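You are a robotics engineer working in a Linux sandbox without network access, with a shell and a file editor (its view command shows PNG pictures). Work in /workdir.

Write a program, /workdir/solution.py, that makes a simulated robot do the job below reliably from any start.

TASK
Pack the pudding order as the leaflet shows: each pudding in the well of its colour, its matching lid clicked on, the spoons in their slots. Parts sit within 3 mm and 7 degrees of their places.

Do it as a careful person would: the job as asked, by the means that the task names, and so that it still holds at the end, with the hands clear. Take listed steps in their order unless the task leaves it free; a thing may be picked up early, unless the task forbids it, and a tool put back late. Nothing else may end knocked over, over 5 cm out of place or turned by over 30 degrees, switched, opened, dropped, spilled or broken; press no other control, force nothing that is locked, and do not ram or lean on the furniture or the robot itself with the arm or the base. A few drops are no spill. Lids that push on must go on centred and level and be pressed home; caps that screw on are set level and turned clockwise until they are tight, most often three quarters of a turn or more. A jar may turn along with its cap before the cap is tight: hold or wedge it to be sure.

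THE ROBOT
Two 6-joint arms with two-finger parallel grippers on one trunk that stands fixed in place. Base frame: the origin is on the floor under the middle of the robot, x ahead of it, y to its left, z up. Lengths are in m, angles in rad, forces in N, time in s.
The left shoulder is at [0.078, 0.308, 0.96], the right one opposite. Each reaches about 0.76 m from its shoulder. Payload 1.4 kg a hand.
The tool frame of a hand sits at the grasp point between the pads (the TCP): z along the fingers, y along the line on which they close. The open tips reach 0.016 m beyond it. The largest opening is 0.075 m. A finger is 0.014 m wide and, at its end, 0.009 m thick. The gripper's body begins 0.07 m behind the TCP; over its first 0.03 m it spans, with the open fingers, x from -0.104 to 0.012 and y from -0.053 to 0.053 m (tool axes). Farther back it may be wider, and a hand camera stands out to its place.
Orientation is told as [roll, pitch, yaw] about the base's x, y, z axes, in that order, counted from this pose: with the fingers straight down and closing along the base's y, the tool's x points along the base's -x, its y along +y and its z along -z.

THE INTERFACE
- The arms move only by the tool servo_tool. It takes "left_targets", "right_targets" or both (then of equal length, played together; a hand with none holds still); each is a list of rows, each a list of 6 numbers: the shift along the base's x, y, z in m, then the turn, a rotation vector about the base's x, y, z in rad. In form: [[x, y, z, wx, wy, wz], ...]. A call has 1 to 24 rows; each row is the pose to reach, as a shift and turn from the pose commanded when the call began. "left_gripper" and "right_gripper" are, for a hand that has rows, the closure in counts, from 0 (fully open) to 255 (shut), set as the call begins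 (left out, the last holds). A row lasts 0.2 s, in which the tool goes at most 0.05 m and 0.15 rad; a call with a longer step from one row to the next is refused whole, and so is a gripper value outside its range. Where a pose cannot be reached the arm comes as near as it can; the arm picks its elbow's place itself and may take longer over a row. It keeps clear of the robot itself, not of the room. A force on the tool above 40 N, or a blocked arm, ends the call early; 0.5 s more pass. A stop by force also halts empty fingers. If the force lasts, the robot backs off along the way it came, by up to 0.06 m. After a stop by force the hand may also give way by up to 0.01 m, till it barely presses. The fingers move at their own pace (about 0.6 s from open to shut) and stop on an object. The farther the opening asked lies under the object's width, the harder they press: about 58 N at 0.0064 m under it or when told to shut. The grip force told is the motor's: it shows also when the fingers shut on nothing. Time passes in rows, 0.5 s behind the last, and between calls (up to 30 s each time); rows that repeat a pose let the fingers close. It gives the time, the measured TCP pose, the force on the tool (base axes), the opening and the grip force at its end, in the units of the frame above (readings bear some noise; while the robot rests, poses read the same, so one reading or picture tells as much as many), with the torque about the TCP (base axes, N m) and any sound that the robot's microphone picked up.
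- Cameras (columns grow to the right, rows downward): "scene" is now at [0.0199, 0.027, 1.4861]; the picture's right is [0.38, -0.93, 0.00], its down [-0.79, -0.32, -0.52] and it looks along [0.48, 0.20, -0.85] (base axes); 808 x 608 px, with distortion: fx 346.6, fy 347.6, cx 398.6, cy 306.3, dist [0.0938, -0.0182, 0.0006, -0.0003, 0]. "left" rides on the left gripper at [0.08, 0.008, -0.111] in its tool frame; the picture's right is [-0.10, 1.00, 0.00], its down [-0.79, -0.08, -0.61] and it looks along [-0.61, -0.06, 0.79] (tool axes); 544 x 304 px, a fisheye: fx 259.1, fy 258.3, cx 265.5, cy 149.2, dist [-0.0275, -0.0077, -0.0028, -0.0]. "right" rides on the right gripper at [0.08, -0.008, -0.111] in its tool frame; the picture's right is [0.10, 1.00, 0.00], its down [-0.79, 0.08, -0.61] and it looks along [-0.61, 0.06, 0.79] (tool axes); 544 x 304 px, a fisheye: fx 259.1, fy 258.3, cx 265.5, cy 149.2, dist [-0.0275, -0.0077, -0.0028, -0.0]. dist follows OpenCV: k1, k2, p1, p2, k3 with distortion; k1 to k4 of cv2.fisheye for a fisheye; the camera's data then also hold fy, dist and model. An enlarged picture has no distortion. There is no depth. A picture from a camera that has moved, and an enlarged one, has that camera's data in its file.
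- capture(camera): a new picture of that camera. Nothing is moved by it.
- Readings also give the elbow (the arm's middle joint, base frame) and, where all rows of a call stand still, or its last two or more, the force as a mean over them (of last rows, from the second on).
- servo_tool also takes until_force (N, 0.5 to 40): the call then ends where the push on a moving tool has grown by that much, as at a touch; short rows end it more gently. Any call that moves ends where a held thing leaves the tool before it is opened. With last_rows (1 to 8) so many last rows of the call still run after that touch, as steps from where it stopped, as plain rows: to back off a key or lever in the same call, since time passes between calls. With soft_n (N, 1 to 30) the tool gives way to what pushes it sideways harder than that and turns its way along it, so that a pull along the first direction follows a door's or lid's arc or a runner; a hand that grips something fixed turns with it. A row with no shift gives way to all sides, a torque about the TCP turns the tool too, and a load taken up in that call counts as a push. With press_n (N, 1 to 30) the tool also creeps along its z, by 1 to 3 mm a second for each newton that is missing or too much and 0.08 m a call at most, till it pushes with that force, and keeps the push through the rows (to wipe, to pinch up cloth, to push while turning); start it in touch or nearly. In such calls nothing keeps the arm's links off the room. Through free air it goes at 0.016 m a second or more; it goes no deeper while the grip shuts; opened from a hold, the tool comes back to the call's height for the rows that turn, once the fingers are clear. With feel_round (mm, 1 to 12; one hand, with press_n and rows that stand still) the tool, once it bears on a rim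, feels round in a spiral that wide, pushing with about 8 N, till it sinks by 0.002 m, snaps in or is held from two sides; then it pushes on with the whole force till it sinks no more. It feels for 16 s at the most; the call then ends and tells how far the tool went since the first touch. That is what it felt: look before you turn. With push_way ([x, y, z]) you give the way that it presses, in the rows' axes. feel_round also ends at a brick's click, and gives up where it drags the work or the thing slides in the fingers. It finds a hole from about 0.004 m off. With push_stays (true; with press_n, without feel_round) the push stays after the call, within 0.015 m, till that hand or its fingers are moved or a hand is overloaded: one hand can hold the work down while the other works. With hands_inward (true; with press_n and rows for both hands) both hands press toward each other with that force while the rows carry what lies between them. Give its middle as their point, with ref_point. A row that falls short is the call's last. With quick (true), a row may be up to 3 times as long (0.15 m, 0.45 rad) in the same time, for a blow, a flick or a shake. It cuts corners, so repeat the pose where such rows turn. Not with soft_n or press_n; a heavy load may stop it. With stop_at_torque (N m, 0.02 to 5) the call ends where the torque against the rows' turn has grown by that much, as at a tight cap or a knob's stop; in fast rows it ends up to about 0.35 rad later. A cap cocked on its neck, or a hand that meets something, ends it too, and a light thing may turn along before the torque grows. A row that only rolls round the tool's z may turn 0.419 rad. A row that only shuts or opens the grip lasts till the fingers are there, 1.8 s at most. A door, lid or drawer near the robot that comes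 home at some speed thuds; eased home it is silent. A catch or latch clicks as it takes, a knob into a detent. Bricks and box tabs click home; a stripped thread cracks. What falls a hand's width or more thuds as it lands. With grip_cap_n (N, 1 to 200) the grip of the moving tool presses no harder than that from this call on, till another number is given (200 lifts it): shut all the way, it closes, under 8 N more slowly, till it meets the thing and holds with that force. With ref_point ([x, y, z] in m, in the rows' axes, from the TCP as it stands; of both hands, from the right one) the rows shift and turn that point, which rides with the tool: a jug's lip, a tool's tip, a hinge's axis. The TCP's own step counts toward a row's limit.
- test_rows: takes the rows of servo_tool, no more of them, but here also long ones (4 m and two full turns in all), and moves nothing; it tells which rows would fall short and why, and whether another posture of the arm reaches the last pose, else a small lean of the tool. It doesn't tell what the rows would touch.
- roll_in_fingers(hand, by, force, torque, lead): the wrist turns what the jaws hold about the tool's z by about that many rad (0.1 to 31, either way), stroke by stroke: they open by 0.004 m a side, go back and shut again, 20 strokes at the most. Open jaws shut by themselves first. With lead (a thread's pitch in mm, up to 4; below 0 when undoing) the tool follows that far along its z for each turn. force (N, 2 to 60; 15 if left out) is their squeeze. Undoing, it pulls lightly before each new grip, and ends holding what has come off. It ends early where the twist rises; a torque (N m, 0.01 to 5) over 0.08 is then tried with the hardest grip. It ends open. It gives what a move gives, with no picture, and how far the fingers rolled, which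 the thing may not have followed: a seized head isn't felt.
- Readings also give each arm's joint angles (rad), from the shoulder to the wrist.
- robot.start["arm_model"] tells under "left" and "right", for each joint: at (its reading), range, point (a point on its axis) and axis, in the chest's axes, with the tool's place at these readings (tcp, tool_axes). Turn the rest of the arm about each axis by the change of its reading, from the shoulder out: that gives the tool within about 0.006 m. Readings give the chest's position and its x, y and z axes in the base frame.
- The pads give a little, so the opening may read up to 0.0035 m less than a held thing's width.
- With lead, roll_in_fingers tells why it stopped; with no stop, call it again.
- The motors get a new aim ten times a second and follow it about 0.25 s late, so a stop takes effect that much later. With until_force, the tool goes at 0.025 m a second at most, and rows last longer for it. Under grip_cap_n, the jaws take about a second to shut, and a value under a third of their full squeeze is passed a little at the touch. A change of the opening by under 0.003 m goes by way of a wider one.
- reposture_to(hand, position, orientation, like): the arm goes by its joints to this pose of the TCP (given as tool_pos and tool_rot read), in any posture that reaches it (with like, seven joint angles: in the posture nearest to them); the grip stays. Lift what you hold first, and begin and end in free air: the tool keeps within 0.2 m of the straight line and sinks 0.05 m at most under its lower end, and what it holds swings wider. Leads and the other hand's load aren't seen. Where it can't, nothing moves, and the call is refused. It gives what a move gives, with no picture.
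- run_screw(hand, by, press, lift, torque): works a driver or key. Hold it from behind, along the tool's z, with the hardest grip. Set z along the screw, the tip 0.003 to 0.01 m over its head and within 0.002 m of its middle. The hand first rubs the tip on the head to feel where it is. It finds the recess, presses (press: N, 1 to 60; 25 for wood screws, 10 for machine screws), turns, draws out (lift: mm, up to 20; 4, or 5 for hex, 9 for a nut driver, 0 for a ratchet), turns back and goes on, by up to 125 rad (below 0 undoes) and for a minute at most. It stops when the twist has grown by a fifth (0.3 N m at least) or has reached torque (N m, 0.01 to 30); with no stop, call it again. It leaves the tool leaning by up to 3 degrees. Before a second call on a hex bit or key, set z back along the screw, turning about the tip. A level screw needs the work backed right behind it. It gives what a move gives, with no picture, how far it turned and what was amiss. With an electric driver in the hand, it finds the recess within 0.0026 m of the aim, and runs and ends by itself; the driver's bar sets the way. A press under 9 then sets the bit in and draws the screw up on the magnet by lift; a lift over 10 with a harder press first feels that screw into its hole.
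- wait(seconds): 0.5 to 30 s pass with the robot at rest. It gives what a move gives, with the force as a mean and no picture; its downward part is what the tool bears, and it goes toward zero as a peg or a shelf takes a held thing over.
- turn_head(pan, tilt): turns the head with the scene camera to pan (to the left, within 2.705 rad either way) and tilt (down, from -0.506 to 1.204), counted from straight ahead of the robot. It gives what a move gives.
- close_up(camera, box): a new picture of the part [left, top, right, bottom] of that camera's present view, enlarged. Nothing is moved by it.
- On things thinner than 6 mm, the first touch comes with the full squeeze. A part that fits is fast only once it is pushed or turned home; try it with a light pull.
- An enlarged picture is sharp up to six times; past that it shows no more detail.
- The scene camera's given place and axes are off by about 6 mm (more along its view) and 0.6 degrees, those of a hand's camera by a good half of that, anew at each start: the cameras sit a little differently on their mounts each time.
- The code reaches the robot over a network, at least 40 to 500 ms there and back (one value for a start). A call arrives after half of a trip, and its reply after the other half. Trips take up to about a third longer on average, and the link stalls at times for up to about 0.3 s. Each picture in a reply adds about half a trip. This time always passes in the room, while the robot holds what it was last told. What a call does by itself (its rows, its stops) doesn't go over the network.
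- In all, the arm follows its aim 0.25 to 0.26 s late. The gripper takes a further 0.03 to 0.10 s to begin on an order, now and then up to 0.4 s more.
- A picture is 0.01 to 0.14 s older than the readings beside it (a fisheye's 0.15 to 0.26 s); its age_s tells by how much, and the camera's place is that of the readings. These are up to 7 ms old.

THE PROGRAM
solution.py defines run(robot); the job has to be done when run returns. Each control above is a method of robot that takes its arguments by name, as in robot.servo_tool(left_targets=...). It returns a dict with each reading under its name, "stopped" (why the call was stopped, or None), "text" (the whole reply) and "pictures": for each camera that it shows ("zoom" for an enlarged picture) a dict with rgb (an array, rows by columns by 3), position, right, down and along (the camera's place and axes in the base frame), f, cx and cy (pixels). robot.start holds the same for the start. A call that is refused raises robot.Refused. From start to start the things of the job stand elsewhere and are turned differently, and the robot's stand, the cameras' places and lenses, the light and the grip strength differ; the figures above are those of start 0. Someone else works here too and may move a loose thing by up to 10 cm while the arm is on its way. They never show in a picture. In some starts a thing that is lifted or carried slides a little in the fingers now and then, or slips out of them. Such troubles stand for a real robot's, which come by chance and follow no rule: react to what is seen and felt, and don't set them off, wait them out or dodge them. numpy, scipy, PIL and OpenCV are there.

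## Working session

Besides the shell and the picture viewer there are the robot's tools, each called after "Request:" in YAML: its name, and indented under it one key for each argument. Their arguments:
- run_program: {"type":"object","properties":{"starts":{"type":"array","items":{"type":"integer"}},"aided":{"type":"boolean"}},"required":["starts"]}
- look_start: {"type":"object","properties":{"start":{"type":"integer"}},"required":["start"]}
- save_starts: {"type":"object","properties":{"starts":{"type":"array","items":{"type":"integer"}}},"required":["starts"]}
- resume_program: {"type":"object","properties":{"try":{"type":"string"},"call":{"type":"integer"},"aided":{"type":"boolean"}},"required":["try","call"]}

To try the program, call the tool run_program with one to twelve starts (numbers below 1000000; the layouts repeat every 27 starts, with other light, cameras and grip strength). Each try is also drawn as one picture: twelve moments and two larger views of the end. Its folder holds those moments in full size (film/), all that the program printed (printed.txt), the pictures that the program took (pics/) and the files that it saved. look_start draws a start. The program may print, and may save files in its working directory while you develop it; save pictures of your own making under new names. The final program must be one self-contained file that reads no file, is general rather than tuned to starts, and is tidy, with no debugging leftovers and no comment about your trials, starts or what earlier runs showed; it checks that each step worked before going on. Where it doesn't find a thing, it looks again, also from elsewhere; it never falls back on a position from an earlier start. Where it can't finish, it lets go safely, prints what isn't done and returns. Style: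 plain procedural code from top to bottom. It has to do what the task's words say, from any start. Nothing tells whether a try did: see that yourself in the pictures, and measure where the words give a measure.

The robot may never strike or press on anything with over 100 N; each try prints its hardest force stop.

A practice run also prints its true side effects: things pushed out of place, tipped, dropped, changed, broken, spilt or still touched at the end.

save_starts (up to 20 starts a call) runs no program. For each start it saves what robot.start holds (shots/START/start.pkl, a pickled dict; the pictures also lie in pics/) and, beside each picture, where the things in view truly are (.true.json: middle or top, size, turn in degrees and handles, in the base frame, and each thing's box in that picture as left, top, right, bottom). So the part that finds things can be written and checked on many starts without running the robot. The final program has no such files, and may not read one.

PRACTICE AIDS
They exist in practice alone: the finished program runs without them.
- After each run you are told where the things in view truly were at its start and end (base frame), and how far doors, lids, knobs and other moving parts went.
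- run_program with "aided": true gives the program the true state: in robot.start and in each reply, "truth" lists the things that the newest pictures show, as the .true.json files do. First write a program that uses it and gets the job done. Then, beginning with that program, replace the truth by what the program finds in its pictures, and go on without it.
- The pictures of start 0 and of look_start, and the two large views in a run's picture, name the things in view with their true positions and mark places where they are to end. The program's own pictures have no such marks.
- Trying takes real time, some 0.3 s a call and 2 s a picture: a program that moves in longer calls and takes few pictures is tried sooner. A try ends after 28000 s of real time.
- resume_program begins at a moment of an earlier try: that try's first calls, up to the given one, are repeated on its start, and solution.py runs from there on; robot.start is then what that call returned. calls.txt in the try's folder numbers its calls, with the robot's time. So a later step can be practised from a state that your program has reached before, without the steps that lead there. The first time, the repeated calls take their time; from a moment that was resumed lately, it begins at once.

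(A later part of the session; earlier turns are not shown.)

View /workdir/tmp/a.png

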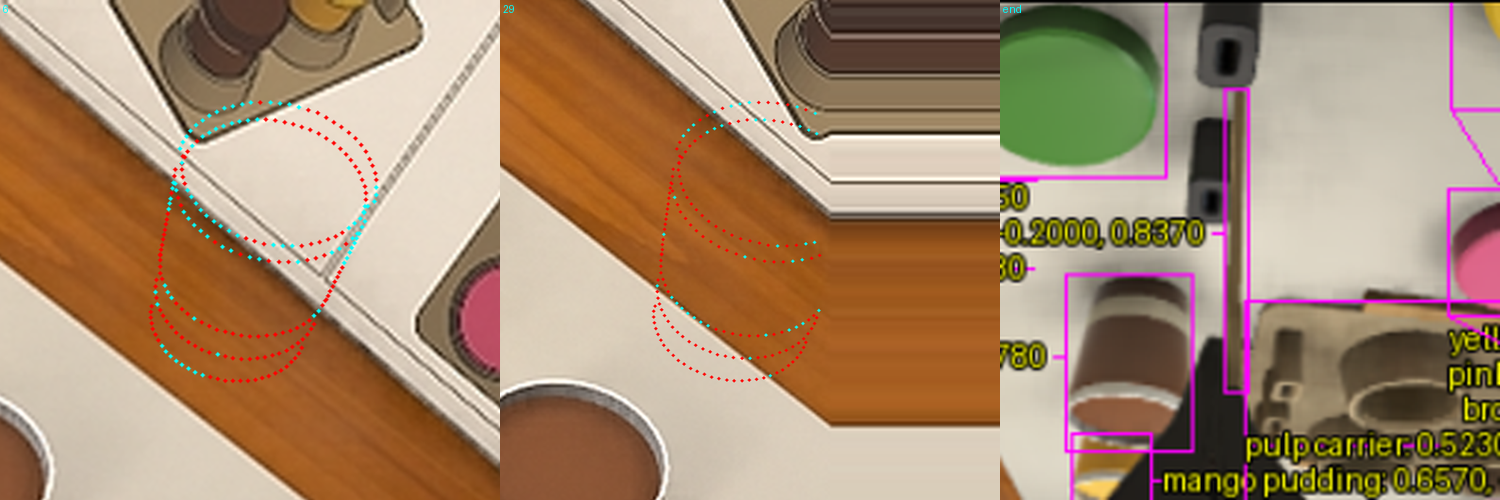

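```bash
cd /workdir; ls; wc -l src/*.py; cat src/10_head.py src/20_shapes.py
```

```text
__pycache__
build.sh
bundle.py
colstat.py
dbg.py
dev.py
exp.py
fit_carrier.py
fit_parts.py
fit_parts2.py
geofit.py
h.sh
harness.py
kin.py
lg.sh
meas.py
mk.sh
mont.py
old
pics
reach.py
runs
seg.sh
shots
show.py
solution.py
src
start0
tmp
xlib.py
  150 src/10_head.py
  136 src/20_shapes.py
  259 src/30_see.py
  112 src/35_arm.py
  208 src/40_find.py
  217 src/50_plan.py
  117 src/60_move.py
  193 src/70_job.py
 1392 total
"""Pack the pudding order in the leaflet's order: spoons, back puddings, front puddings, lids.

Every part is located by fitting a model of its edges to close-up pictures. The same fits tell how far
each hand truly is from its readings, so all goals are worked out as true poses (4x4 matrices in the
base frame) and turned into readings only when an arm moves. Things are named by pairs such as
("cup", "mango"), and world["poses"] holds the pose of each thing whose place is known.
"""
import functools
import itertools

import cv2
import numpy as np
from scipy.spatial.transform import Rotation

# The kit, in metres. A part's frame has its origin in the middle of its foot and z up. Places are given
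# in the carrier's frame, whose x points from the wells to the spoon slots.
BOARD_Z = 0.748
BOARD_X, BOARD_Y = (-0.155, 0.265), (-0.38, 0.38)
LEAFLET_X = 0.30
FLOOR = 0.004
WELLS = {"matcha": (0.0255, 0.046), "mango": (0.0255, -0.046), "cocoa": (-0.0625, -0.046), "berry": (-0.0625, 0.046)}
SLOTS = [(0.0873, y) for y in (0.06, 0.02, -0.02, -0.06)]
STANDS = [(0.13, y) for y in (0.24, 0.18, -0.18, -0.24)]
HEIGHT = {"cup": 0.060, "lid": 0.014, "spoon": 0.095, "well": 0.028, "slot": 0.032, "stand": 0.028, "plate": 0.009}
LID_SEAT = 0.053
PARTS = ("spoon", "cup", "lid")
CARRIER = ("plate", "well", "slot")
PLATE = ("plate", "carrier")

# Solid shapes as stacks of rounded blocks: half length, half width, corner radius, bore, bottom, top.
BLOCKS = {"cup": [(0, 0, 0.023, 0, 0, 0.02), (0, 0, 0.025, 0, 0.02, 0.045), (0, 0, 0.027, 0, 0.045, 0.06)],
          "lid": [(0, 0, 0.03, 0, 0, 0.014)],
          "spoon": [(0, 0.003, 0.0015, 0, 0, 0.066), (0, 0.0095, 0.0015, 0, 0.066, 0.095)],
          "well": [(0, 0, 0.033, 0.0228, 0, 0.015), (0, 0, 0.031, 0.0228, 0.015, 0.028)],
          "slot": [(0.0035, 0.0068, 0.003, 0, 0, 0.032)],
          "stand": [(0.0045, 0.0078, 0.003, 0, 0, 0.028)],
          "plate": [(0.115, 0.103, 0, 0, 0, 0.009)],
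          "deck": [(0.16, 0.43, 0, 0, 0, 0.895)]}

# Colours as the logarithm of red, green and blue over those of the board.
COLOURS = {("cup", "matcha"): (-0.52, -0.30, -0.97), ("cup", "mango"): (0.06, -0.16, -1.22),
           ("cup", "berry"): (-0.08, -0.49, -0.33), ("cup", "cocoa"): (-0.55, -0.91, -1.16),
           ("lid", "matcha"): (-0.84, -0.35, -1.01), ("lid", "mango"): (0.09, -0.10, -1.09),
           ("lid", "berry"): (0.10, -0.61, -0.26), ("lid", "cocoa"): (-0.70, -0.98, -1.08),
           ("well", "matcha"): (-1.03, -0.69, -1.15), ("well", "mango"): (-0.22, -0.40, -1.25),
           ("well", "berry"): (-0.37, -1.00, -0.72), ("well", "cocoa"): (-1.01, -1.24, -1.34),
           PLATE: (-0.19, -0.28, -0.44)}

# The arm: link lengths, the wrist's place in the tool frame, and the joints' ranges.
ARMS = ("left", "right")
ARM_BASE = {"left": np.array([0.06, 0.3, 0.96]), "right": np.array([0.06, -0.3, 0.96])}
SHOULDER_OUT, UPPER_ARM, FOREARM, WRIST_LINK = 0.02, 0.264, 0.2522, 0.074
WRIST_IN_TOOL = np.array([-0.044, 0.0, -0.166])
JOINT_LOW = np.array([-2.5, -1.536, 0.035, -1.536, -1.536, -2.059])
JOINT_HIGH = np.array([2.5, 2.059, 3.054, 1.536, 1.536, 2.059])
FULL_OPENING, EMPTY_OPENING = 0.075, 0.0009
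POINTING_DOWN = np.diag([-1.0, 1.0, -1.0])
UP = np.array([0.0, 0.0, 1.0])


# ---------------------------------------------------------------- poses

def turn(vector):
    return Rotation.from_rotvec(vector).as_matrix()


def turn_vector(matrix):
    return Rotation.from_matrix(matrix).as_rotvec()


def length(vectors):
    return np.linalg.norm(vectors, axis=-1)


def unit(vectors):
    return vectors / (length(vectors)[..., None] + 1e-12)


def wrapped(angle):
    return (angle + np.pi) % (2 * np.pi) - np.pi


def pose_of(position=(0, 0, 0), axes=np.eye(3)):
    pose = np.eye(4)
    pose[:3, :3], pose[:3, 3] = axes, position
    return pose


def squared_up(pose):
    return pose_of(pose[:3, 3], turn(turn_vector(pose[:3, :3])))


def spin(angle):
    return pose_of(axes=turn(UP * angle))


def inverse(pose):
    return pose_of(-pose[:3, 3] @ pose[:3, :3], pose[:3, :3].T)


def placed(pose, points):
    return np.asarray(points) @ pose[:3, :3].T + pose[:3, 3]


def seen_from(pose, points):
    return (points - pose[:3, 3]) @ pose[:3, :3]


def shifted(poses, shift):
    poses = poses.copy()
    poses[..., :3, 3] += shift
    return poses


def nudged(poses, twists):
    """The poses after a shift and a turn about their own origins, both in base axes."""
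    poses = shifted(poses, twists[..., :3])
    poses[..., :3, :3] = turn(twists[..., 3:]) @ poses[..., :3, :3]
    return poses


def twist_between(start, end):
    return np.r_[end[:3, 3] - start[:3, 3], turn_vector(end[:3, :3] @ start[:3, :3].T)]


def heading(pose):
    return np.arctan2(-pose[0, 1], pose[1, 1])


def lean(pose):
    return np.arccos(np.clip(pose[2, 2], -1, 1))


def tool_axes(yaw, tilt):
    """Fingers down, then tilted forward about the line on which they close, then turned about the vertical."""
    return turn(UP * yaw) @ turn([0, -tilt, 0]) @ POINTING_DOWN


def named(poses, *kinds):
    return [name for name in poses if name[0] in kinds]


def middle(poses, name):
    return placed(poses[name], UP * HEIGHT.get(name[0], 0) / 2)


def on_carrier(poses, place, height=0.0):
    return poses[PLATE] @ pose_of([*place, height])


# ---------------------------------------------------------------- shapes
# An edge sample is a row of five vectors: its point, its direction, a normal that must face the camera and
# one that must not for it to show, and its cue: how the colour on its left differs from that on its right.

TOP, BOTTOM, OUTSIDE, INSIDE, CHAMFER, ANY = (0, 1), (0, -1), (1, 0), (-1, 0), (0.6, 0.8), (0, 0)
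BRIGHTER, UNKNOWN = np.ones(3), np.zeros(3)
BIRCH = np.array([0.7, 0.3, -0.65])


def outline(radius, half_x=0.0, half_y=0.0, count=64):
    angles = (np.arange(count) + 0.5) * 2 * np.pi / count
    circle = np.c_[np.cos(angles), np.sin(angles)]
    return np.sign(circle) * (half_x, half_y) + radius * circle


def line_edges(starts, ends, facing, averted, cue):
    counts = np.maximum(1, np.round(length(ends - starts) / 0.002)).astype(int)
    shares = np.concatenate([(np.arange(count) + 0.5) / count for count in counts])[:, None]
    rows = np.stack(np.broadcast_arrays(starts, ends - starts, facing, averted, unit(cue)), 1).repeat(counts, 0)
    rows[:, 0] += shares * rows[:, 1]
    rows[:, 1] = unit(rows[:, 1])
    return rows


def rim_edges(points, height, facing, averted, cue):
    """A level, counter-clockwise rim. Its normals are given by their outward and upward parts."""
    starts = np.c_[points, np.full(len(points), height)]
    ends = np.roll(starts, -1, 0)
    out = unit(np.cross(ends - starts, UP))
    return line_edges(starts, ends, facing[0] * out + facing[1] * UP, averted[0] * out + averted[1] * UP, cue)


def side_edges(lower, low, upper, high, cue):
    """The silhouettes of a wall between two rims."""
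    starts, ends = np.c_[lower, np.full(len(lower), low)], np.c_[upper, np.full(len(upper), high)]
    after = unit(np.cross(np.roll(starts, -1, 0) - starts, ends - starts))
    before = np.roll(after, 1, 0)
    return np.vstack([line_edges(starts, ends, before, after, cue), line_edges(starts, ends, after, before, -cue)])


def slab_edges(points, low, high, cue):
    return np.vstack([rim_edges(points, high, TOP, OUTSIDE, cue), rim_edges(points, high, OUTSIDE, TOP, -cue),
                      rim_edges(points, low, OUTSIDE, BOTTOM, cue), rim_edges(points, low, BOTTOM, OUTSIDE, -cue),
                      side_edges(points, low, points, high, cue)])


def cup_edges(tint):
    def wall(height):
        return outline(0.0221 + 0.081 * height)

    return np.vstack([rim_edges(outline(0.0254), 0.0548, INSIDE, ANY, tint),
                      rim_edges(outline(0.0257), 0.06, TOP, INSIDE, tint),
                      rim_edges(outline(0.027), 0.0598, TOP, OUTSIDE, UNKNOWN),
                      rim_edges(outline(0.027), 0.0598, OUTSIDE, TOP, UNKNOWN),
                      rim_edges(wall(0.0547), 0.0547, OUTSIDE, ANY, -tint),
                      rim_edges(wall(0.022), 0.022, OUTSIDE, ANY, tint),
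                      rim_edges(wall(0.0116), 0.0116, OUTSIDE, ANY, -tint),
                      rim_edges(wall(0.0), 0.001, OUTSIDE, BOTTOM, tint),
                      side_edges(wall(0.022), 0.022, wall(0.052), 0.052, tint)])


def lid_edges(tint):
    top, skirt = outline(0.0282), outline(0.03)
    return np.vstack([rim_edges(top, 0.014, TOP, CHAMFER, tint), rim_edges(top, 0.014, CHAMFER, ANY, UNKNOWN),
                      rim_edges(skirt, 0.0123, CHAMFER, OUTSIDE, tint), rim_edges(skirt, 0.0123, OUTSIDE, ANY, UNKNOWN),
                      rim_edges(skirt, 0, OUTSIDE, BOTTOM, tint), side_edges(skirt, 0.001, skirt, 0.012, tint)])


def well_edges(tint):
    return np.vstack([rim_edges(outline(0.034), FLOOR, (1, 0.2), ANY, UNKNOWN),
                      side_edges(outline(0.034), FLOOR, outline(0.03), 0.028, UNKNOWN),
                      rim_edges(outline(0.03), 0.028, TOP, ANY, UNKNOWN),
                      rim_edges(outline(0.0269), 0.028, TOP, ANY, -BRIGHTER),
                      rim_edges(outline(0.0245), 0.025, (-0.65, 0.76), ANY, -BRIGHTER),
                      rim_edges(outline(0.018, count=32), FLOOR, TOP, ANY, tint)])


def spoon_edges():
    bowl = np.linspace(-1.19, np.pi + 1.19, 33)
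    shape = np.vstack([np.c_[np.linspace(-0.0048, 0.0048, 9), np.zeros(9)],
                       np.c_[0.011 * np.cos(bowl), 0.0787 + 0.0159 * np.sin(bowl)]])
    edges = slab_edges(shape, -0.00135, 0.00135, BIRCH)
    edges[:, :4] = np.roll(edges[:, :4], 1, 2)
    return edges


def finger_edges(side):
    """The outline of a fingertip as the hand's camera sees it; the origin is on the pad."""
    corners = np.array([(-0.02, 0, -0.0028), (-0.006, 0, 0.015), (0.006, 0, 0.0152), (0.006, 0.0023, 0.0152),
                        (0.006, 0.0069, -0.0098), (0.006, 0.012, -0.0225)]) * (1, side, 1)
    return line_edges(corners[:-1], corners[1:], np.array([1.0, 0, -1]), 0 * UP, side * BRIGHTER)


@functools.cache
def edges_of(name):
    kind, label = name
    tint = np.array(COLOURS.get(name, (0, 0, 0)), float)
    tint -= 0.8 * tint.mean()
    if kind in ("cup", "lid", "well"):
        return {"cup": cup_edges, "lid": lid_edges, "well": well_edges}[kind](tint)
    if kind == "spoon":
        return spoon_edges()
    if kind == "finger":
        return finger_edges(label[1])
    if kind == "stand":
        return slab_edges(outline(0.003, 0.0044, 0.0073, 16), 0, 0.0282, -BRIGHTER)
    if kind == "slot":
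        return np.vstack([rim_edges(outline(0.003, 0.0035, 0.0069, 8), 0.0318, TOP, ANY, BRIGHTER),
                          rim_edges(outline(0.001, 0.0031, 0.0062, 4), 0.032, TOP, ANY, -BRIGHTER)])
    edges = rim_edges(outline(0.0123, 0.0901, 0.0777, 24), FLOOR, TOP, ANY, UNKNOWN)
    return edges[(np.abs(edges[:, 0, :2]) > (0.068, 0.056)).all(1)]


def distance_to(kind, points):
    """The distance of points, given in a thing's own frame, from that thing; negative inside it."""
    x, y, z = np.moveaxis(points, -1, 0)
    nearest = np.inf
    for half_x, half_y, radius, bore, bottom, top in BLOCKS[kind]:
        along, across = np.abs(x) - half_x, np.abs(y) - half_y
        beside = np.hypot(np.maximum(along, 0), np.maximum(across, 0)) + np.minimum(np.maximum(along, across), 0)
        beside = np.maximum(beside - radius, bore - beside) if bore else beside - radius
        above = np.maximum(z - top, bottom - z)
        gap = np.hypot(np.maximum(beside, 0), np.maximum(above, 0)) + np.minimum(np.maximum(beside, above), 0)
        nearest = np.minimum(nearest, gap)
    return nearest


def blocks_view(name, points):
    """Which of these points, given in a thing's own frame, lie inside it."""
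    if name[0] != "finger":
        return distance_to(name[0], points) < 0
    x, y, z = np.moveaxis(points * (1, name[1][1], 1), -1, 0)
    return ((z < 0.019) & (z > -0.07) & (x < 0.008) & (x > np.minimum(z - 0.025, 2 * z))
            & (y > -0.0015) & (y < np.maximum(0.0075 - 0.18 * z, 0.005 - 0.45 * z)))
```

```bash
cd /workdir; cat src/30_see.py src/35_arm.py
```

```text
# ---------------------------------------------------------------- pictures

def camera_pose(picture):
    return squared_up(pose_of(picture["position"], np.array([picture["right"], picture["down"], picture["along"]]).T))


def close_up(robot, world, camera, points):
    """An enlarged picture that takes in these points, as far as the camera can see them."""
    lens, name = robot.start["pictures"][camera], ("camera", camera)
    size, centre = np.array(lens["rgb"].shape[1::-1]), np.array([lens["cx"], lens["cy"]])
    local = seen_from(world["poses"][name], points)
    flat = np.clip(local[:, :2] / np.maximum(local[:, 2:], 0.01), -1.4, 1.4)

    def raw_pixels(spots):
        radius = length(spots)
        bent = np.arctan(radius) if lens["model"] == "fisheye" else radius
        bent = bent * (1 + lens["dist"][0] * bent ** 2 + lens["dist"][1] * bent ** 4)
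        return centre + lens["f"] * unit(spots) * bent[:, None]

    low, high = flat.min(0), flat.max(0)
    aim, half = (low + high) / 2, np.maximum((high - low) / 2, 0.1)
    if camera != "scene":
        # A hand's close-up is a square as wide as its box, so a wider box also sees farther up and down.
        aim[1] = np.clip(aim[1], -0.5, 0.5)
        half = np.array([max(half[0], aim[1] - low[1], high[1] - aim[1]), 0.08])
    corners = raw_pixels(aim + half * np.array([(-1, -1), (1, -1), (1, 1), (-1, 1)]))
    box = np.r_[np.clip(corners.min(0), 0, size - 24), np.clip(corners.max(0), 24, size)]
    picture = robot.close_up(camera=camera, box=box.round().astype(int).tolist())["pictures"]["zoom"]
    return {"camera": name, "given": camera_pose(picture), "f": picture["f"],
            "centre": np.array([picture["cx"], picture["cy"]]),
            "image": cv2.GaussianBlur(picture["rgb"].astype(np.float32) + 8, (0, 0), 0.8)}


def ball(centre, radius):
    return centre + radius * np.vstack([np.eye(3), -np.eye(3)])


def project(poses, view, points):
    local = seen_from(poses[view["camera"]], points)
    return view["f"] * local[..., :2] / np.maximum(local[..., 2:], 1e-3) + view["centre"]


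def in_picture(view, pixels, border=4):
    return ((pixels > border) & (pixels < np.array(view["image"].shape[1::-1]) - 1 - border)).all(-1)


def colours_at(view, pixels):
    pixels = pixels.astype(np.float32)
    return cv2.remap(view["image"], pixels[..., 0], pixels[..., 1], cv2.INTER_LINEAR, borderMode=cv2.BORDER_REPLICATE)


def unobstructed(poses, view, points, owner=None):
    """Which points no known thing hides from the camera."""
    rays = poses[view["camera"]][:3, 3] - points
    far, rays = length(rays), unit(rays)
    free = np.ones(len(points), bool)
    for name in named(poses, *PARTS, "well", "slot", "stand", "finger"):
        if name == owner and name[0] != "well":
            continue
        offsets = middle(poses, name) - points
        radius = {"finger": 0.075, "slot": 0.021, "stand": 0.02, "well": 0.036}.get(name[0], 0.048)
        closest = np.clip((offsets * rays).sum(1), 0, far)
        near = free & (length(offsets - rays * closest[:, None]) < radius)
        if near.any():
            steps = closest[near, None] + np.arange(-radius, radius, 0.0025)
            steps = np.clip(steps, 0.005 if name == owner else 0.001, far[near, None])
            passed = points[near, None] + steps[..., None] * rays[near, None]
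            free[near] = ~blocks_view(name, seen_from(poses[name], passed)).any(1)
    return free


def visible_edges(poses, view, name):
    edges = edges_of(name)
    to_camera = seen_from(poses[name], poses[view["camera"]][:3, 3]) - edges[:, 0]
    edges = edges[((edges[:, 2] * to_camera).sum(1) > 0) & ((edges[:, 3] * to_camera).sum(1) <= 0)
                  & (np.abs((edges[:, 1] * unit(to_camera)).sum(1)) < 0.97)]
    edges = edges[in_picture(view, project(poses, view, placed(poses[name], edges[:, 0])))]
    return edges[unobstructed(poses, view, placed(poses[name], edges[:, 0]), name)]


def edges_in_picture(poses, view, name, edges):
    """The pixels of edge samples, and the unit normals that point to their left."""
    pixels = project(poses, view, placed(poses[name], edges[:, 0]))
    along = unit(project(poses, view, placed(poses[name], edges[:, 0] + 1e-4 * edges[:, 1])) - pixels)
    return pixels, along[:, ::-1] * (1, -1)


def contrast(steps, cues):
    """How well colour steps (samples, ..., 3) speak for an edge: best if they follow the samples' cues."""
    anyway = np.where(cues.any(1), 0.35, 0.7).reshape(-1, *[1] * (steps.ndim - 2))
    return np.maximum(np.einsum("n...c,nc->n...", steps, cues), anyway * length(steps))


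# ---------------------------------------------------------------- fitting
# A mover is a group of things that may be off together, by about so much along and about a frame's axes.
# A match ties edge samples of one thing to the places where one view may show them: for each sample a
# pixel, a normal, and a few offsets along that normal, each with a merit from 0 to 1.


def mover(names, frame, shift, tilt):
    return {"names": list(names), "frame": squared_up(frame), "moved": np.zeros(6),
            "sigma": np.r_[np.ones(3) * shift, np.ones(3) * tilt]}


def on_board_mover(poses, names, shift, yaw=1e-4):
    return mover(names, pose_of(middle(poses, names[0])), (shift, shift, 0.0002), (0.002, 0.002, yaw))


def nearby_edges(poses, view, name, reach):
    """Match each visible sample to the best edges that lie within that distance of it."""
    edges = visible_edges(poses, view, name)
    if not len(edges):
        return []
    pixels, normals = edges_in_picture(poses, view, name, edges)
    scale = view["f"] / seen_from(poses[view["camera"]], placed(poses[name], edges[:, 0]))[:, 2].mean()
    grain = max(1.0, 0.0003 * scale)
    count = max(6, int(2 * reach * scale / grain)) + 2
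    offsets = np.arange(-count, count + 1) / 2
    line = pixels[:, None] + grain * offsets[:, None] * normals[:, None]
    profile = sum(colours_at(view, line + slide * grain * normals[:, None, ::-1] * (1, -1)) for slide in (-1.5, 0, 1.5))
    strength = contrast(2 * (profile[:, 2:] - profile[:, :-2]) / (profile[:, 2:] + profile[:, :-2] + 60), edges[:, 4])
    before, here, after = strength[:, :-2], strength[:, 1:-1], strength[:, 2:]
    merits = np.where((here >= before) & (here > after), np.tanh(np.maximum(here - 0.012, 0) / 0.06), 0)
    offsets = offsets[2:-2] + (0.25 * (before - after) / np.minimum(before - 2 * here + after, -1e-6)).clip(-0.5, 0.5)
    best = np.arange(len(edges))[:, None], np.argsort(-merits)[:, :5]
    return [{"view": view, "name": name, "points": edges[:, 0], "pixels": pixels, "normals": normals / grain,
             "offsets": offsets[best], "merits": merits[best]}]


def swept_edges(poses, view, names, span):
    """Match these things' edges as one pattern, which may lie up to span away across the line of sight."""
    shown = {name: visible_edges(poses, view, name) for name in names}
    stride = 1 + sum(map(len, shown.values())) // 220
    shown = {name: edges[::stride] for name, edges in shown.items() if len(edges)}
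    if not shown:
        return []
    points = np.vstack([placed(poses[name], edges[:, 0]) for name, edges in shown.items()])
    cues = np.vstack([edges[:, 4] for edges in shown.values()]).astype(np.float32)

    # Look at the pattern square on, at one pixel a millimetre.
    eye = poses[view["camera"]]
    sight = unit(seen_from(eye, points)).mean(0)
    distance = np.median(length(points - eye[:3, 3]))
    aimed = turn(unit(np.cross(UP, sight)) * np.arccos(unit(sight)[2]))
    frontal = {"camera": "frontal", "f": 1000 * distance, "centre": np.zeros(2)}
    posed = {**poses, "frontal": eye @ pose_of(axes=aimed)}
    spots, normals = map(np.vstack, zip(*(edges_in_picture(posed, frontal, *item) for item in shown.items())))

    def original(pixels):
        rays = np.dstack([pixels, np.full(pixels.shape[:2], frontal["f"])]) @ aimed.T
        return view["f"] * rays[..., :2] / np.maximum(rays[..., 2:], 1) + view["centre"]

    steps = int(1000 * span)
    spots = np.clip(spots, -400, 400)
    corner = np.floor(1.2 * spots.min(0).clip(max=0) - steps - 0.2 * np.abs(spots).max() - 2)
    size = 1.2 * spots.max(0).clip(min=0) + steps + 0.2 * np.abs(spots).max() + 3 - corner
    grid = np.dstack(np.meshgrid(np.arange(size[0]), np.arange(size[1]))) + corner
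    smooth = {"image": cv2.GaussianBlur(view["image"], (0, 0), 0.5 * view["f"] / frontal["f"])}
    image = cv2.GaussianBlur(np.log(colours_at(smooth, original(grid))), (0, 0), 0.8)
    slopes = [np.lib.stride_tricks.sliding_window_view(slope, (2 * steps + 1, 2 * steps + 1), (0, 1))
              for slope in np.gradient(image, axis=(1, 0))]
    shifts = np.arange(-steps, steps + 1)
    likely = 1 - 0.2 * (shifts ** 2 + shifts[:, None] ** 2) / steps ** 2

    # A wide pattern is also tried a little turned, nearer and farther.
    extent = np.sqrt((spots ** 2).sum(1).mean())
    count = min(2, int(extent * span / distance / 3))
    variants = np.arange(-count, count + 1) * 0.2 * span / distance / max(count, 1)
    best = (-np.inf,)
    for roll, scale in itertools.product(2 * variants, 1 + variants):
        tried = scale * spots @ turn(UP * roll)[:2, :2]
        columns, rows = np.clip(np.round(tried - corner - steps).astype(int), 0, np.array(slopes[0].shape[1::-1]) - 1).T
        across = sum(slope[rows, columns] * normal[:, None, None, None]
                     for slope, normal in zip(slopes, normals.T.astype(np.float32)))
        score = np.tanh(contrast(np.moveaxis(across, 1, -1), cues) / 0.04).mean(0) * likely
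        row, column = np.unravel_index(score.argmax(), score.shape)
        best = max(best, (score.max(), (tried + (shifts[column], shifts[row])).tolist()))
    targets = np.split(original(np.array([best[1]]))[0], np.cumsum([len(edges) for edges in shown.values()]))
    return [{"view": view, "name": name, "points": edges[:, 0], "pixels": pixels, "normals": np.tile(way, (len(edges), 1)),
             "offsets": np.zeros((len(edges), 1)), "merits": np.full((len(edges), 1), 0.1)}
            for (name, edges), pixels in zip(shown.items(), targets) for way in np.eye(2)]


def misfits(poses, movers, match):
    """How far a match's samples lie from their edges, and how that changes as each mover goes by one sigma."""
    view, normals = match["view"], match["normals"]
    points = placed(poses[match["name"]], match["points"])
    local = seen_from(poses[view["camera"]], points)
    errors = ((project(poses, view, points) - match["pixels"]) * normals).sum(1)[:, None] - match["offsets"]
    pulls = view["f"] / local[:, 2:] * np.c_[normals, -(normals * local[:, :2]).sum(1) / local[:, 2]]
    pulls = pulls @ poses[view["camera"]][:3, :3].T
    slopes = np.zeros((len(points), len(movers), 6))
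    for number, one in enumerate(movers):
        if moves(one, match):
            axes, origin = one["frame"][:3, :3], one["frame"][:3, 3]
            slopes[:, number] = moves(one, match) * np.c_[pulls @ axes, np.cross(points - origin, pulls) @ axes] * one["sigma"]
    return errors, slopes.reshape(len(points), -1), match["merits"]


def moves(one, match):
    return (match["name"] in one["names"]) - (match["view"]["camera"] in one["names"])


def settle(poses, movers, matches, tolerances, tries=1):
    """Move the movers, as little as their sigmas suggest, so that the matches agree. Edges that run close
    together are easily mistaken for each other, so the best of several tries from scattered guesses counts."""
    rows = [misfits(poses, movers, match) for match in matches if any(moves(one, match) for one in movers)]
    if not rows:
        return
    errors, slopes, merits = map(np.vstack, zip(*rows))
    moved, prior = np.concatenate([one["moved"] for one in movers]), np.eye(slopes.shape[1])
    scatter = np.linalg.cholesky(np.linalg.inv(prior / 2 + slopes.T @ slopes / len(slopes) / 36))
    steps = np.random.default_rng(0).normal(size=(tries, len(moved))) @ scatter.T * (np.arange(tries) > 0)[:, None]
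    for tolerance in tolerances:
        off = errors + (steps @ slopes.T)[..., None]
        agreement = merits / (1 + (off / tolerance) ** 2) ** 2
        weights = (agreement * (agreement == agreement.max(2, keepdims=True))) / 4
        normal = prior + (slopes.T * weights.sum(2)[:, None]) @ slopes
        steps -= np.linalg.solve(normal, ((weights * off).sum(2) @ slopes + steps + moved)[..., None])[..., 0]
    best = steps[(agreement.max(2).sum(1) / 4 - ((steps + moved) ** 2).sum(1) / 2).argmax()]
    for one, step in zip(movers, best.reshape(-1, 6)):
        frame = one["frame"] @ pose_of((step * one["sigma"])[:3], turn((step * one["sigma"])[3:]))
        for name in one["names"]:
            poses[name] = frame @ inverse(one["frame"]) @ poses[name]
        one["frame"], one["moved"] = frame, one["moved"] + step


def fit(poses, views, names, movers, sweeps=()):
    """Fit these things to the views. Each sweep (view, names, span) first finds some of them roughly.
    Gives the new poses and, for each camera and thing, how many edge samples should show and how many do."""
    def matched(reach):
        return [match for view in views for name in names for match in nearby_edges(poses, view, name, reach)]

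    poses, rough = dict(poses), []
    for view, group, span in sweeps:
        rough = [match for match in rough if match["view"] is not view or match["name"] not in group]
        rough += swept_edges(poses, view, group, span)
        for _ in range(2):
            settle(poses, movers, rough, [np.inf])
    for reach, tries in ((0.007, 120), (0.0035, 40)):
        matches = matched(reach)
        for one in movers:
            settle(poses, [one], matches, (6, 4, 3, 2, 1.5, 1.5), tries)
    matches = matched(0.0012)
    for _ in range(2):
        settle(poses, movers, matches, (2, 1.5, 1.5))
    support = {(view["camera"][1], name): np.zeros(2) for view in views for name in names}
    for match in matches:
        errors, _, merits = misfits(poses, movers, match)
        support[match["view"]["camera"][1], match["name"]] += len(merits), ((np.abs(errors) < 1.2) & (merits > 0)).any(1).sum()
    return poses, support


def backing(support, camera, names):
    """The share of these things' edge samples that a camera confirmed; small samples count for less."""
    expected, confirmed = sum((support.get((camera, name), 0) for name in names), np.zeros(2))
    return confirmed / max(expected, 0.5 * expected + 12)


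# ---------------------------------------------------------------- the arms and their errors

def arm_posture(arm, tools):
    """For an array of tool poses: the joint angles, the reach that is left over, and each joint's axis and place."""
    tool_x, tool_z = tools[:, :3, 0], tools[:, :3, 2]
    wrist = tools[:, :3, 3] + tools[:, :3, :3] @ WRIST_IN_TOOL
    outward = unit((wrist - ARM_BASE[arm]) * (1, 1, 0))
    sideways = np.cross(UP, outward)

    def raised(angle):
        return np.sin(angle)[:, None] * outward + np.cos(angle)[:, None] * UP

    pitch = np.arctan2((tool_z * outward).sum(1), tool_z[:, 2]) % (2 * np.pi)
    swing = np.arcsin(np.clip((tool_z * sideways).sum(1), -1, 1))
    unrolled = raised(pitch + np.pi / 2)
    roll = np.arctan2((tool_x * np.cross(tool_z, unrolled)).sum(1), (tool_x * unrolled).sum(1))
    near_end, far_end = ARM_BASE[arm] + SHOULDER_OUT * outward, wrist - WRIST_LINK * raised(pitch)
    span = far_end - near_end
    bend = np.arccos(np.clip((length(span) ** 2 - UPPER_ARM ** 2 - FOREARM ** 2) / (2 * UPPER_ARM * FOREARM), -1, 1))
    shoulder = (np.arctan2((span * outward).sum(1), span[:, 2])
                - np.arctan2(FOREARM * np.sin(bend), UPPER_ARM + FOREARM * np.cos(bend)))
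    elbow = bend + 0.24
    return {"joints": np.c_[np.arctan2(outward[:, 1], outward[:, 0]), shoulder, elbow, pitch - shoulder - elbow, swing, roll],
            "spare": UPPER_ARM + FOREARM - length(span),
            "axes": np.stack(np.broadcast_arrays(UP, sideways, sideways, sideways, unrolled, tool_z), 1),
            "places": np.stack(np.broadcast_arrays(ARM_BASE[arm], near_end, near_end + UPPER_ARM * raised(shoulder),
                                                   far_end, wrist, wrist), 1)}


def error_modes(arm, tools):
    """Twists of the tool, each of a likely size, that come from an offset in a joint, the hand or the base."""
    posture = arm_posture(arm, tools)
    axes = posture["axes"] * np.array([0.008, 0.008, 0.01, 0.015, 0.015, 0.03])[:, None]
    modes = np.zeros((len(tools), 12, 6))
    modes[:, :6] = np.dstack([np.cross(axes, tools[:, None, :3, 3] - posture["places"]), axes])
    modes[:, 6:9, 3:] = 0.035 * tools[:, :3, :3].transpose(0, 2, 1)
    modes[:, 9:, :3] = 0.008 * np.eye(3)
    return modes


def trust_in_last_look(hand, readings):
    apart = (length(readings[:, :3, 3] - hand["seen at"][:3, 3]) / 0.25) ** 2
    return np.exp(-apart - ((readings[:, :3, :3] - hand["seen at"][:3, :3]) ** 2).sum((1, 2)) / 3)


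def reading_error(world, arm, readings):
    """The twists that lead from readings to true poses: a model fitted to all looks, plus the last one's rest."""
    hand = world[arm]
    return (np.linalg.solve(hand["normal"], hand["pull"]) @ error_modes(arm, readings)
            + trust_in_last_look(hand, readings)[:, None] * hand["rest"])


def reading_for(world, arm, tools):
    return nudged(tools, -reading_error(world, arm, tools))


def learn_error(world, arm, true_pose):
    hand = world[arm]
    error, modes = twist_between(hand["reading"], true_pose), error_modes(arm, hand["reading"][None])[0]
    weighted = modes / np.repeat([0.003, 0.008], 3) ** 2
    hand["normal"], hand["pull"] = hand["normal"] + weighted @ modes.T, hand["pull"] + weighted @ error
    hand["rest"], hand["seen at"] = error - np.linalg.solve(hand["normal"], hand["pull"]) @ modes, hand["reading"]


def doubt(world, arm):
    """How far off the hand's estimated pose may be: a shift and a turn."""
    hand = world[arm]
    modes = error_modes(arm, hand["reading"][None])[0]
    spread = np.sqrt(np.diag(modes.T @ np.linalg.solve(hand["normal"], modes))).reshape(2, 3).max(1)
    return np.hypot(spread, np.array([0.005, 0.012]) * (1 - 0.6 * trust_in_last_look(hand, hand["reading"][None])))


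def fingers(arm):
    return [("finger", (arm, side)) for side in (1, -1)]


def refresh(world):
    """Put the hands, and all that rides on them, where the readings say they truly are."""
    poses = world["poses"]
    for arm in ARMS:
        hand = world[arm]
        tool = nudged(hand["reading"], reading_error(world, arm, hand["reading"][None])[0])
        poses["hand", arm], poses["camera", arm] = tool, tool @ hand["mount"]
        for name in fingers(arm):
            poses[name] = tool @ pose_of([0, name[1][1] * max(hand["opening"], 0.003) / 2, 0])
        if hand["holds"]:
            poses[hand["holds"]] = tool @ hand["grip"]


def read_pose(reply, arm):
    axes = Rotation.from_euler("xyz", reply[arm + "_tool_rot"]).as_matrix() @ POINTING_DOWN
    return pose_of(reply[arm + "_tool_pos"], axes)


def take_readings(world, reply):
    for arm in ARMS:
        world[arm].update(reading=read_pose(reply, arm), opening=reply[arm + "_gripper_width"])
    refresh(world)


def new_world(start):
    """All that is known of the room. "holder" tells what a part sits in or on; None stands for the board."""
    world = {"poses": {("deck", "robot"): np.eye(4), ("camera", "scene"): camera_pose(start["pictures"]["scene"])},
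             "holder": {}, "done": set(), "snapped": set(), "scene error": np.eye(4)}
    for arm in ARMS:
        mount = inverse(read_pose(start, arm)) @ camera_pose(start["pictures"][arm])
        world[arm] = {"given mount": mount, "mount": mount, "calibrated": False, "normal": np.eye(12),
                      "pull": np.zeros(12), "rest": np.zeros(6), "seen at": np.eye(4), "holds": None, "grip": None}
    take_readings(world, start)
    return world
```

```bash
cd /workdir; cat src/40_find.py
```

```text
# ---------------------------------------------------------------- finding things

CONFIRMED, CLEAR = 0.6, 0.8


def take_view(robot, world, camera, points):
    view = close_up(robot, world, camera, points)
    if camera == "scene":
        world["poses"]["camera", "scene"] = view["given"] @ world["scene error"]
    else:
        world[camera]["reading"] = view["given"] @ inverse(world[camera]["given mount"])
        refresh(world)
    return view


def plan_view(poses, view, frame, xs, ys):
    """The logarithm of the colours on a frame's level plane, which of them are in view, and their places."""
    points = placed(frame, np.dstack([*np.meshgrid(xs, ys), np.zeros((len(ys), len(xs)))]))
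    pixels = project(poses, view, points)
    return np.log(colours_at(view, pixels)), in_picture(view, pixels), points


def carrier_poses(plate):
    poses = {PLATE: plate}
    poses.update({("well", flavour): on_carrier(poses, place) for flavour, place in WELLS.items()})
    poses.update({("slot", number): on_carrier(poses, place) for number, place in enumerate(SLOTS)})
    poses.update({("stand", number): on_carrier(poses, place) for number, place in enumerate(STANDS)})
    return poses


def carrier_guesses(poses, view):
    """Places where four spots differ from the middle between them as the wells' colours do from the pulp."""
    cell, hub = 0.004, np.mean(list(WELLS.values()), 0)
    colours, seen, points = plan_view(poses, view, pose_of(UP * (BOARD_Z + FLOOR)),
                                      np.arange(0.1, 0.9, cell), np.arange(-0.7, 0.7, cell))
    colours = cv2.GaussianBlur(colours, (0, 0), 1.2)
    guesses = []
    for yaw in np.radians(np.arange(-180, 180, 8)):
        misfit = np.where(seen, 0.0, np.inf)
        for flavour, place in WELLS.items():
            step = np.round(turn(UP * yaw)[:2, :2] @ (place - hub) / cell).astype(int)
            off = np.roll(colours, -step, (1, 0)) - colours - np.subtract(COLOURS["well", flavour], COLOURS[PLATE])
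            misfit += ((off - 0.6 * off.mean(2, keepdims=True)) ** 2).sum(2)
        centre = points.reshape(-1, 3)[misfit.argmin()]
        guesses.append((misfit.min(), pose_of([*centre[:2], BOARD_Z]) @ spin(yaw) @ pose_of([*-hub, 0])))
    return [pose for _, pose in sorted(guesses, key=lambda guess: guess[0])[:4]]


def fit_carrier(world, view, guess, span):
    """Fit the carrier and the scene camera's error to a view; keep them if the picture bears them out."""
    poses = {**world["poses"], **carrier_poses(guess)}
    group = named(poses, *CARRIER)
    movers = [on_board_mover(poses, group + named(poses, "stand"), 0.03, 0.1),
              mover([view["camera"]], poses[view["camera"]], 0.007, 0.008)]
    poses, support = fit(poses, [view], group, movers, [(view, group, span)])
    if backing(support, "scene", group) < 0.7:
        return False
    world["poses"], world["scene error"] = poses, inverse(view["given"]) @ poses[view["camera"]]
    return True


def find_carrier(robot, world):
    for pan in (None, 0.4, -0.4, 0.0):
        if pan is not None:
            robot.turn_head(pan=pan, tilt=1.0)
        ahead = placed(world["poses"]["camera", "scene"], [(-0.7, -0.5, 1), (0.7, 0.5, 1)])
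        view = take_view(robot, world, "scene", ahead)
        if any(fit_carrier(world, view, guess, 0.025) for guess in carrier_guesses(world["poses"], view)):
            view = take_view(robot, world, "scene", ball(middle(world["poses"], PLATE), 0.16))
            if fit_carrier(world, view, world["poses"][PLATE], 0.01):
                return True
    return False


def hues(colours):
    red, green, blue = np.moveaxis(np.asarray(colours), -1, 0)
    return np.stack([red - green, (red + green) / 2 - blue, 0.13 * (red + green + blue)], -1)


def coloured_spots(poses, view):
    """For each flavour, the middles of the largest patches of its colour on the board."""
    cell = 0.002
    xs, ys = (np.arange(low - 0.02, high + 0.02, cell) for low, high in (BOARD_X, BOARD_Y))
    colours, seen, points = plan_view(poses, view, shifted(poses[PLATE], UP * 0.02), xs, ys)
    seen &= distance_to("plate", seen_from(poses[PLATE], points) * (1, 1, 0)) > 0
    if seen.sum() < 1000:
        return {}
    light = colours[seen].sum(1)
    hue = hues(colours - np.median(colours[seen][light >= np.median(light)], 0))
    samples = named(COLOURS, "cup", "lid")
    likeness = unit(hue) @ unit(hues([COLOURS[name] for name in samples])).T
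    flavours = np.array([name[1] for name in samples])[likeness.argmax(2)]
    spots = {flavour: [] for flavour in WELLS}
    for flavour in WELLS:
        mask = (seen & (flavours == flavour) & (likeness.max(2) > 0.85) & (length(hue) > 0.22)).astype(np.uint8)
        depth = cv2.distanceTransform(cv2.morphologyEx(mask, cv2.MORPH_CLOSE, np.ones((3, 3))), cv2.DIST_L2, 3) * cell
        while depth.max() > 0.009 and len(spots[flavour]) < 5:
            spots[flavour].append(points.reshape(-1, 3)[depth.argmax()])
            depth[length(points - spots[flavour][-1]) < 0.045] = 0
    return spots


def search_board(world, view, wanted):
    """Look for these cups and lids on the coloured spots that no other part accounts for. Gives those found."""
    poses = {name: pose for name, pose in world["poses"].items() if name not in wanted}
    spots = coloured_spots(poses, view) if wanted else {}
    eye, finds = poses[view["camera"]][:3, 3], []

    def taken(pose):
        return any(length(middle(poses, other)[:2] - pose[:2, 3]) < 0.035 for other in named(poses, "cup", "lid"))

    for name in wanted:
        for spot in spots.get(name[1], []):
            centre = eye + (spot - eye) * (BOARD_Z + 0.7 * HEIGHT[name[0]] - eye[2]) / (spot[2] - eye[2])
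            tried = {**poses, name: pose_of([*centre[:2], BOARD_Z])}
            if not taken(tried[name]):
                movers = [on_board_mover(tried, [name], 0.03), mover([view["camera"]], poses[view["camera"]], 0.003, 1e-4)]
                tried, support = fit(tried, [view], [name], movers, [(view, [name], 0.025)])
                finds.append((backing(support, view["camera"][1], [name]), name, tried[name]))
    for share, name, pose in sorted(finds, key=lambda find: -find[0]):
        if share > 0.7 and name not in poses and not taken(pose):
            poses[name] = world["poses"][name] = pose
            world["holder"][name] = None
    return [name for name in wanted if name in poses]


def part_movers(world, names, target=None):
    """Movers for what may sit a little off its known pose; the target may also sit too high in its holder."""
    poses, movers = world["poses"], []
    for name in named(names, "stand", *PARTS):
        holder = world["holder"].get(name)
        if holder is None:
            movers.append(on_board_mover(poses, [name], 0.001 if name[0] == "stand" else 0.004))
        elif holder[0] == "hand":
            movers.append(mover([name], poses[holder], (0.004, 0.002, 0.004), (0.015, 0.06, 0.015)))
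        else:
            movers.append(mover([name], poses[name], (0.001, 0.001, 0.003 if name == target else 0.0005), 0.02))
    return movers


def adopt(world, poses, support, cameras, names):
    """Keep the fitted poses of the things that a camera confirmed, and tell which these are."""
    confirmed = [name for name in names if max(backing(support, camera, [name]) for camera in cameras) > CONFIRMED]
    world["poses"].update({name: poses[name] for name in confirmed})
    return confirmed


def survey(robot, world):
    """Check the whole board with the scene camera. Gives the parts that it confirms or newly finds."""
    halves = [[(x, y, z) for x in BOARD_X for y in (end, -0.1 * end) for z in (0, 0.06)] for end in BOARD_Y]
    views = [take_view(robot, world, "scene", placed(world["poses"][PLATE], half)) for half in halves]
    names = named(world["poses"], *CARRIER, "stand", *PARTS)
    camera = ("camera", "scene")
    movers = [mover([camera], world["poses"][camera], 0.003, 0.004)] + part_movers(world, names)
    poses, support = fit(world["poses"], views, names, movers)
    if backing(support, "scene", names) > CONFIRMED:
        world["poses"][camera], world["scene error"] = poses[camera], inverse(views[0]["given"]) @ poses[camera]
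    seen = adopt(world, poses, support, ["scene"], named(names, "stand", *PARTS))
    for view in views:
        seen += search_board(world, view, [name for name in named(COLOURS, "cup", "lid")
                                           if name not in seen and name not in world["done"]])
    return seen


def calibrate_mount(robot, world, arm):
    """Find where the hand's camera truly sits from the outline of the open fingertips."""
    poses, hand, tips = world["poses"], world[arm], fingers(arm)
    view = take_view(robot, world, arm, np.vstack([ball(poses[name][:3, 3], 0.03) for name in tips]))
    near = {name: poses[name] for name in [view["camera"], *tips]}
    near, support = fit(near, [view], tips, [mover([view["camera"]], near[view["camera"]], 0.004, 0.005)], [(view, tips, 0.014)])
    if min(backing(support, arm, [name]) for name in tips) > 0.7:
        hand.update(mount=inverse(poses["hand", arm]) @ near[view["camera"]], calibrated=True)
        refresh(world)


def look(robot, world, arm, points, target=None):
    """Fit the hand, what it holds and the things around these points. Gives the things that were confirmed."""
    hand, held, poses = world[arm], [world[arm]["holds"]] * bool(world[arm]["holds"]), world["poses"]
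    around = [name for name in named(poses, *CARRIER, "stand", *PARTS)
              if name not in held and length(middle(poses, name) - np.mean(points, 0)) < 0.25]
    others = [name for name in around if name != target]
    riding = [("hand", arm), ("camera", arm), *fingers(arm), *held]
    # The hand's camera sees a spoon edge on, and little of the board when the hand is nearly level.
    with_scene = named([target, *held] if target else held, "spoon") or poses["hand", arm][2, 2] > -0.65
    best = (-np.inf,)
    for shift, tilt in np.outer((1, 3), doubt(world, arm)):
        span = min(0.05, 2 * (shift + 0.2 * tilt))
        views = [take_view(robot, world, arm, np.vstack([ball(point, span) for point in points]))]
        if with_scene:
            views.append(take_view(robot, world, "scene", ball(np.mean(points, 0), 0.09)))
        sweeps = [(view, around, reach) for view, reach in zip(views, (span, 0.005))] + [(view, held, 0.012) for view in views]
        if target in named(around, *PARTS) and world["holder"][target] is None:
            sweeps.append((views[0], [target], 0.012))
        for count in sorted({0, len(views), len(sweeps)}, reverse=True):
            movers = [mover(riding, poses["hand", arm], shift, tilt), mover([("camera", "scene")], poses["camera", "scene"], 0.002, 0.003)]
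            fitted, support = fit(poses, views, around + held, movers + part_movers(world, around + held, target), sweeps[:count])
            best = max(best, (sum(found - 0.5 * sought for sought, found in support.values()), fitted, support), key=lambda one: one[0])
            if min(backing(support, arm, group) for group in (around, held or around, [target] if target else around)) > CLEAR:
                break
        _, fitted, support = best
        if max(backing(support, arm, others), backing(support, arm, around)) > CONFIRMED:
            learn_error(world, arm, fitted["hand", arm])
            confirmed = adopt(world, fitted, support, [arm, "scene"], around + held)
            if hand["holds"] in confirmed:
                hand["grip"] = inverse(fitted["hand", arm]) @ fitted[hand["holds"]]
            refresh(world)
            return confirmed
    return []
```

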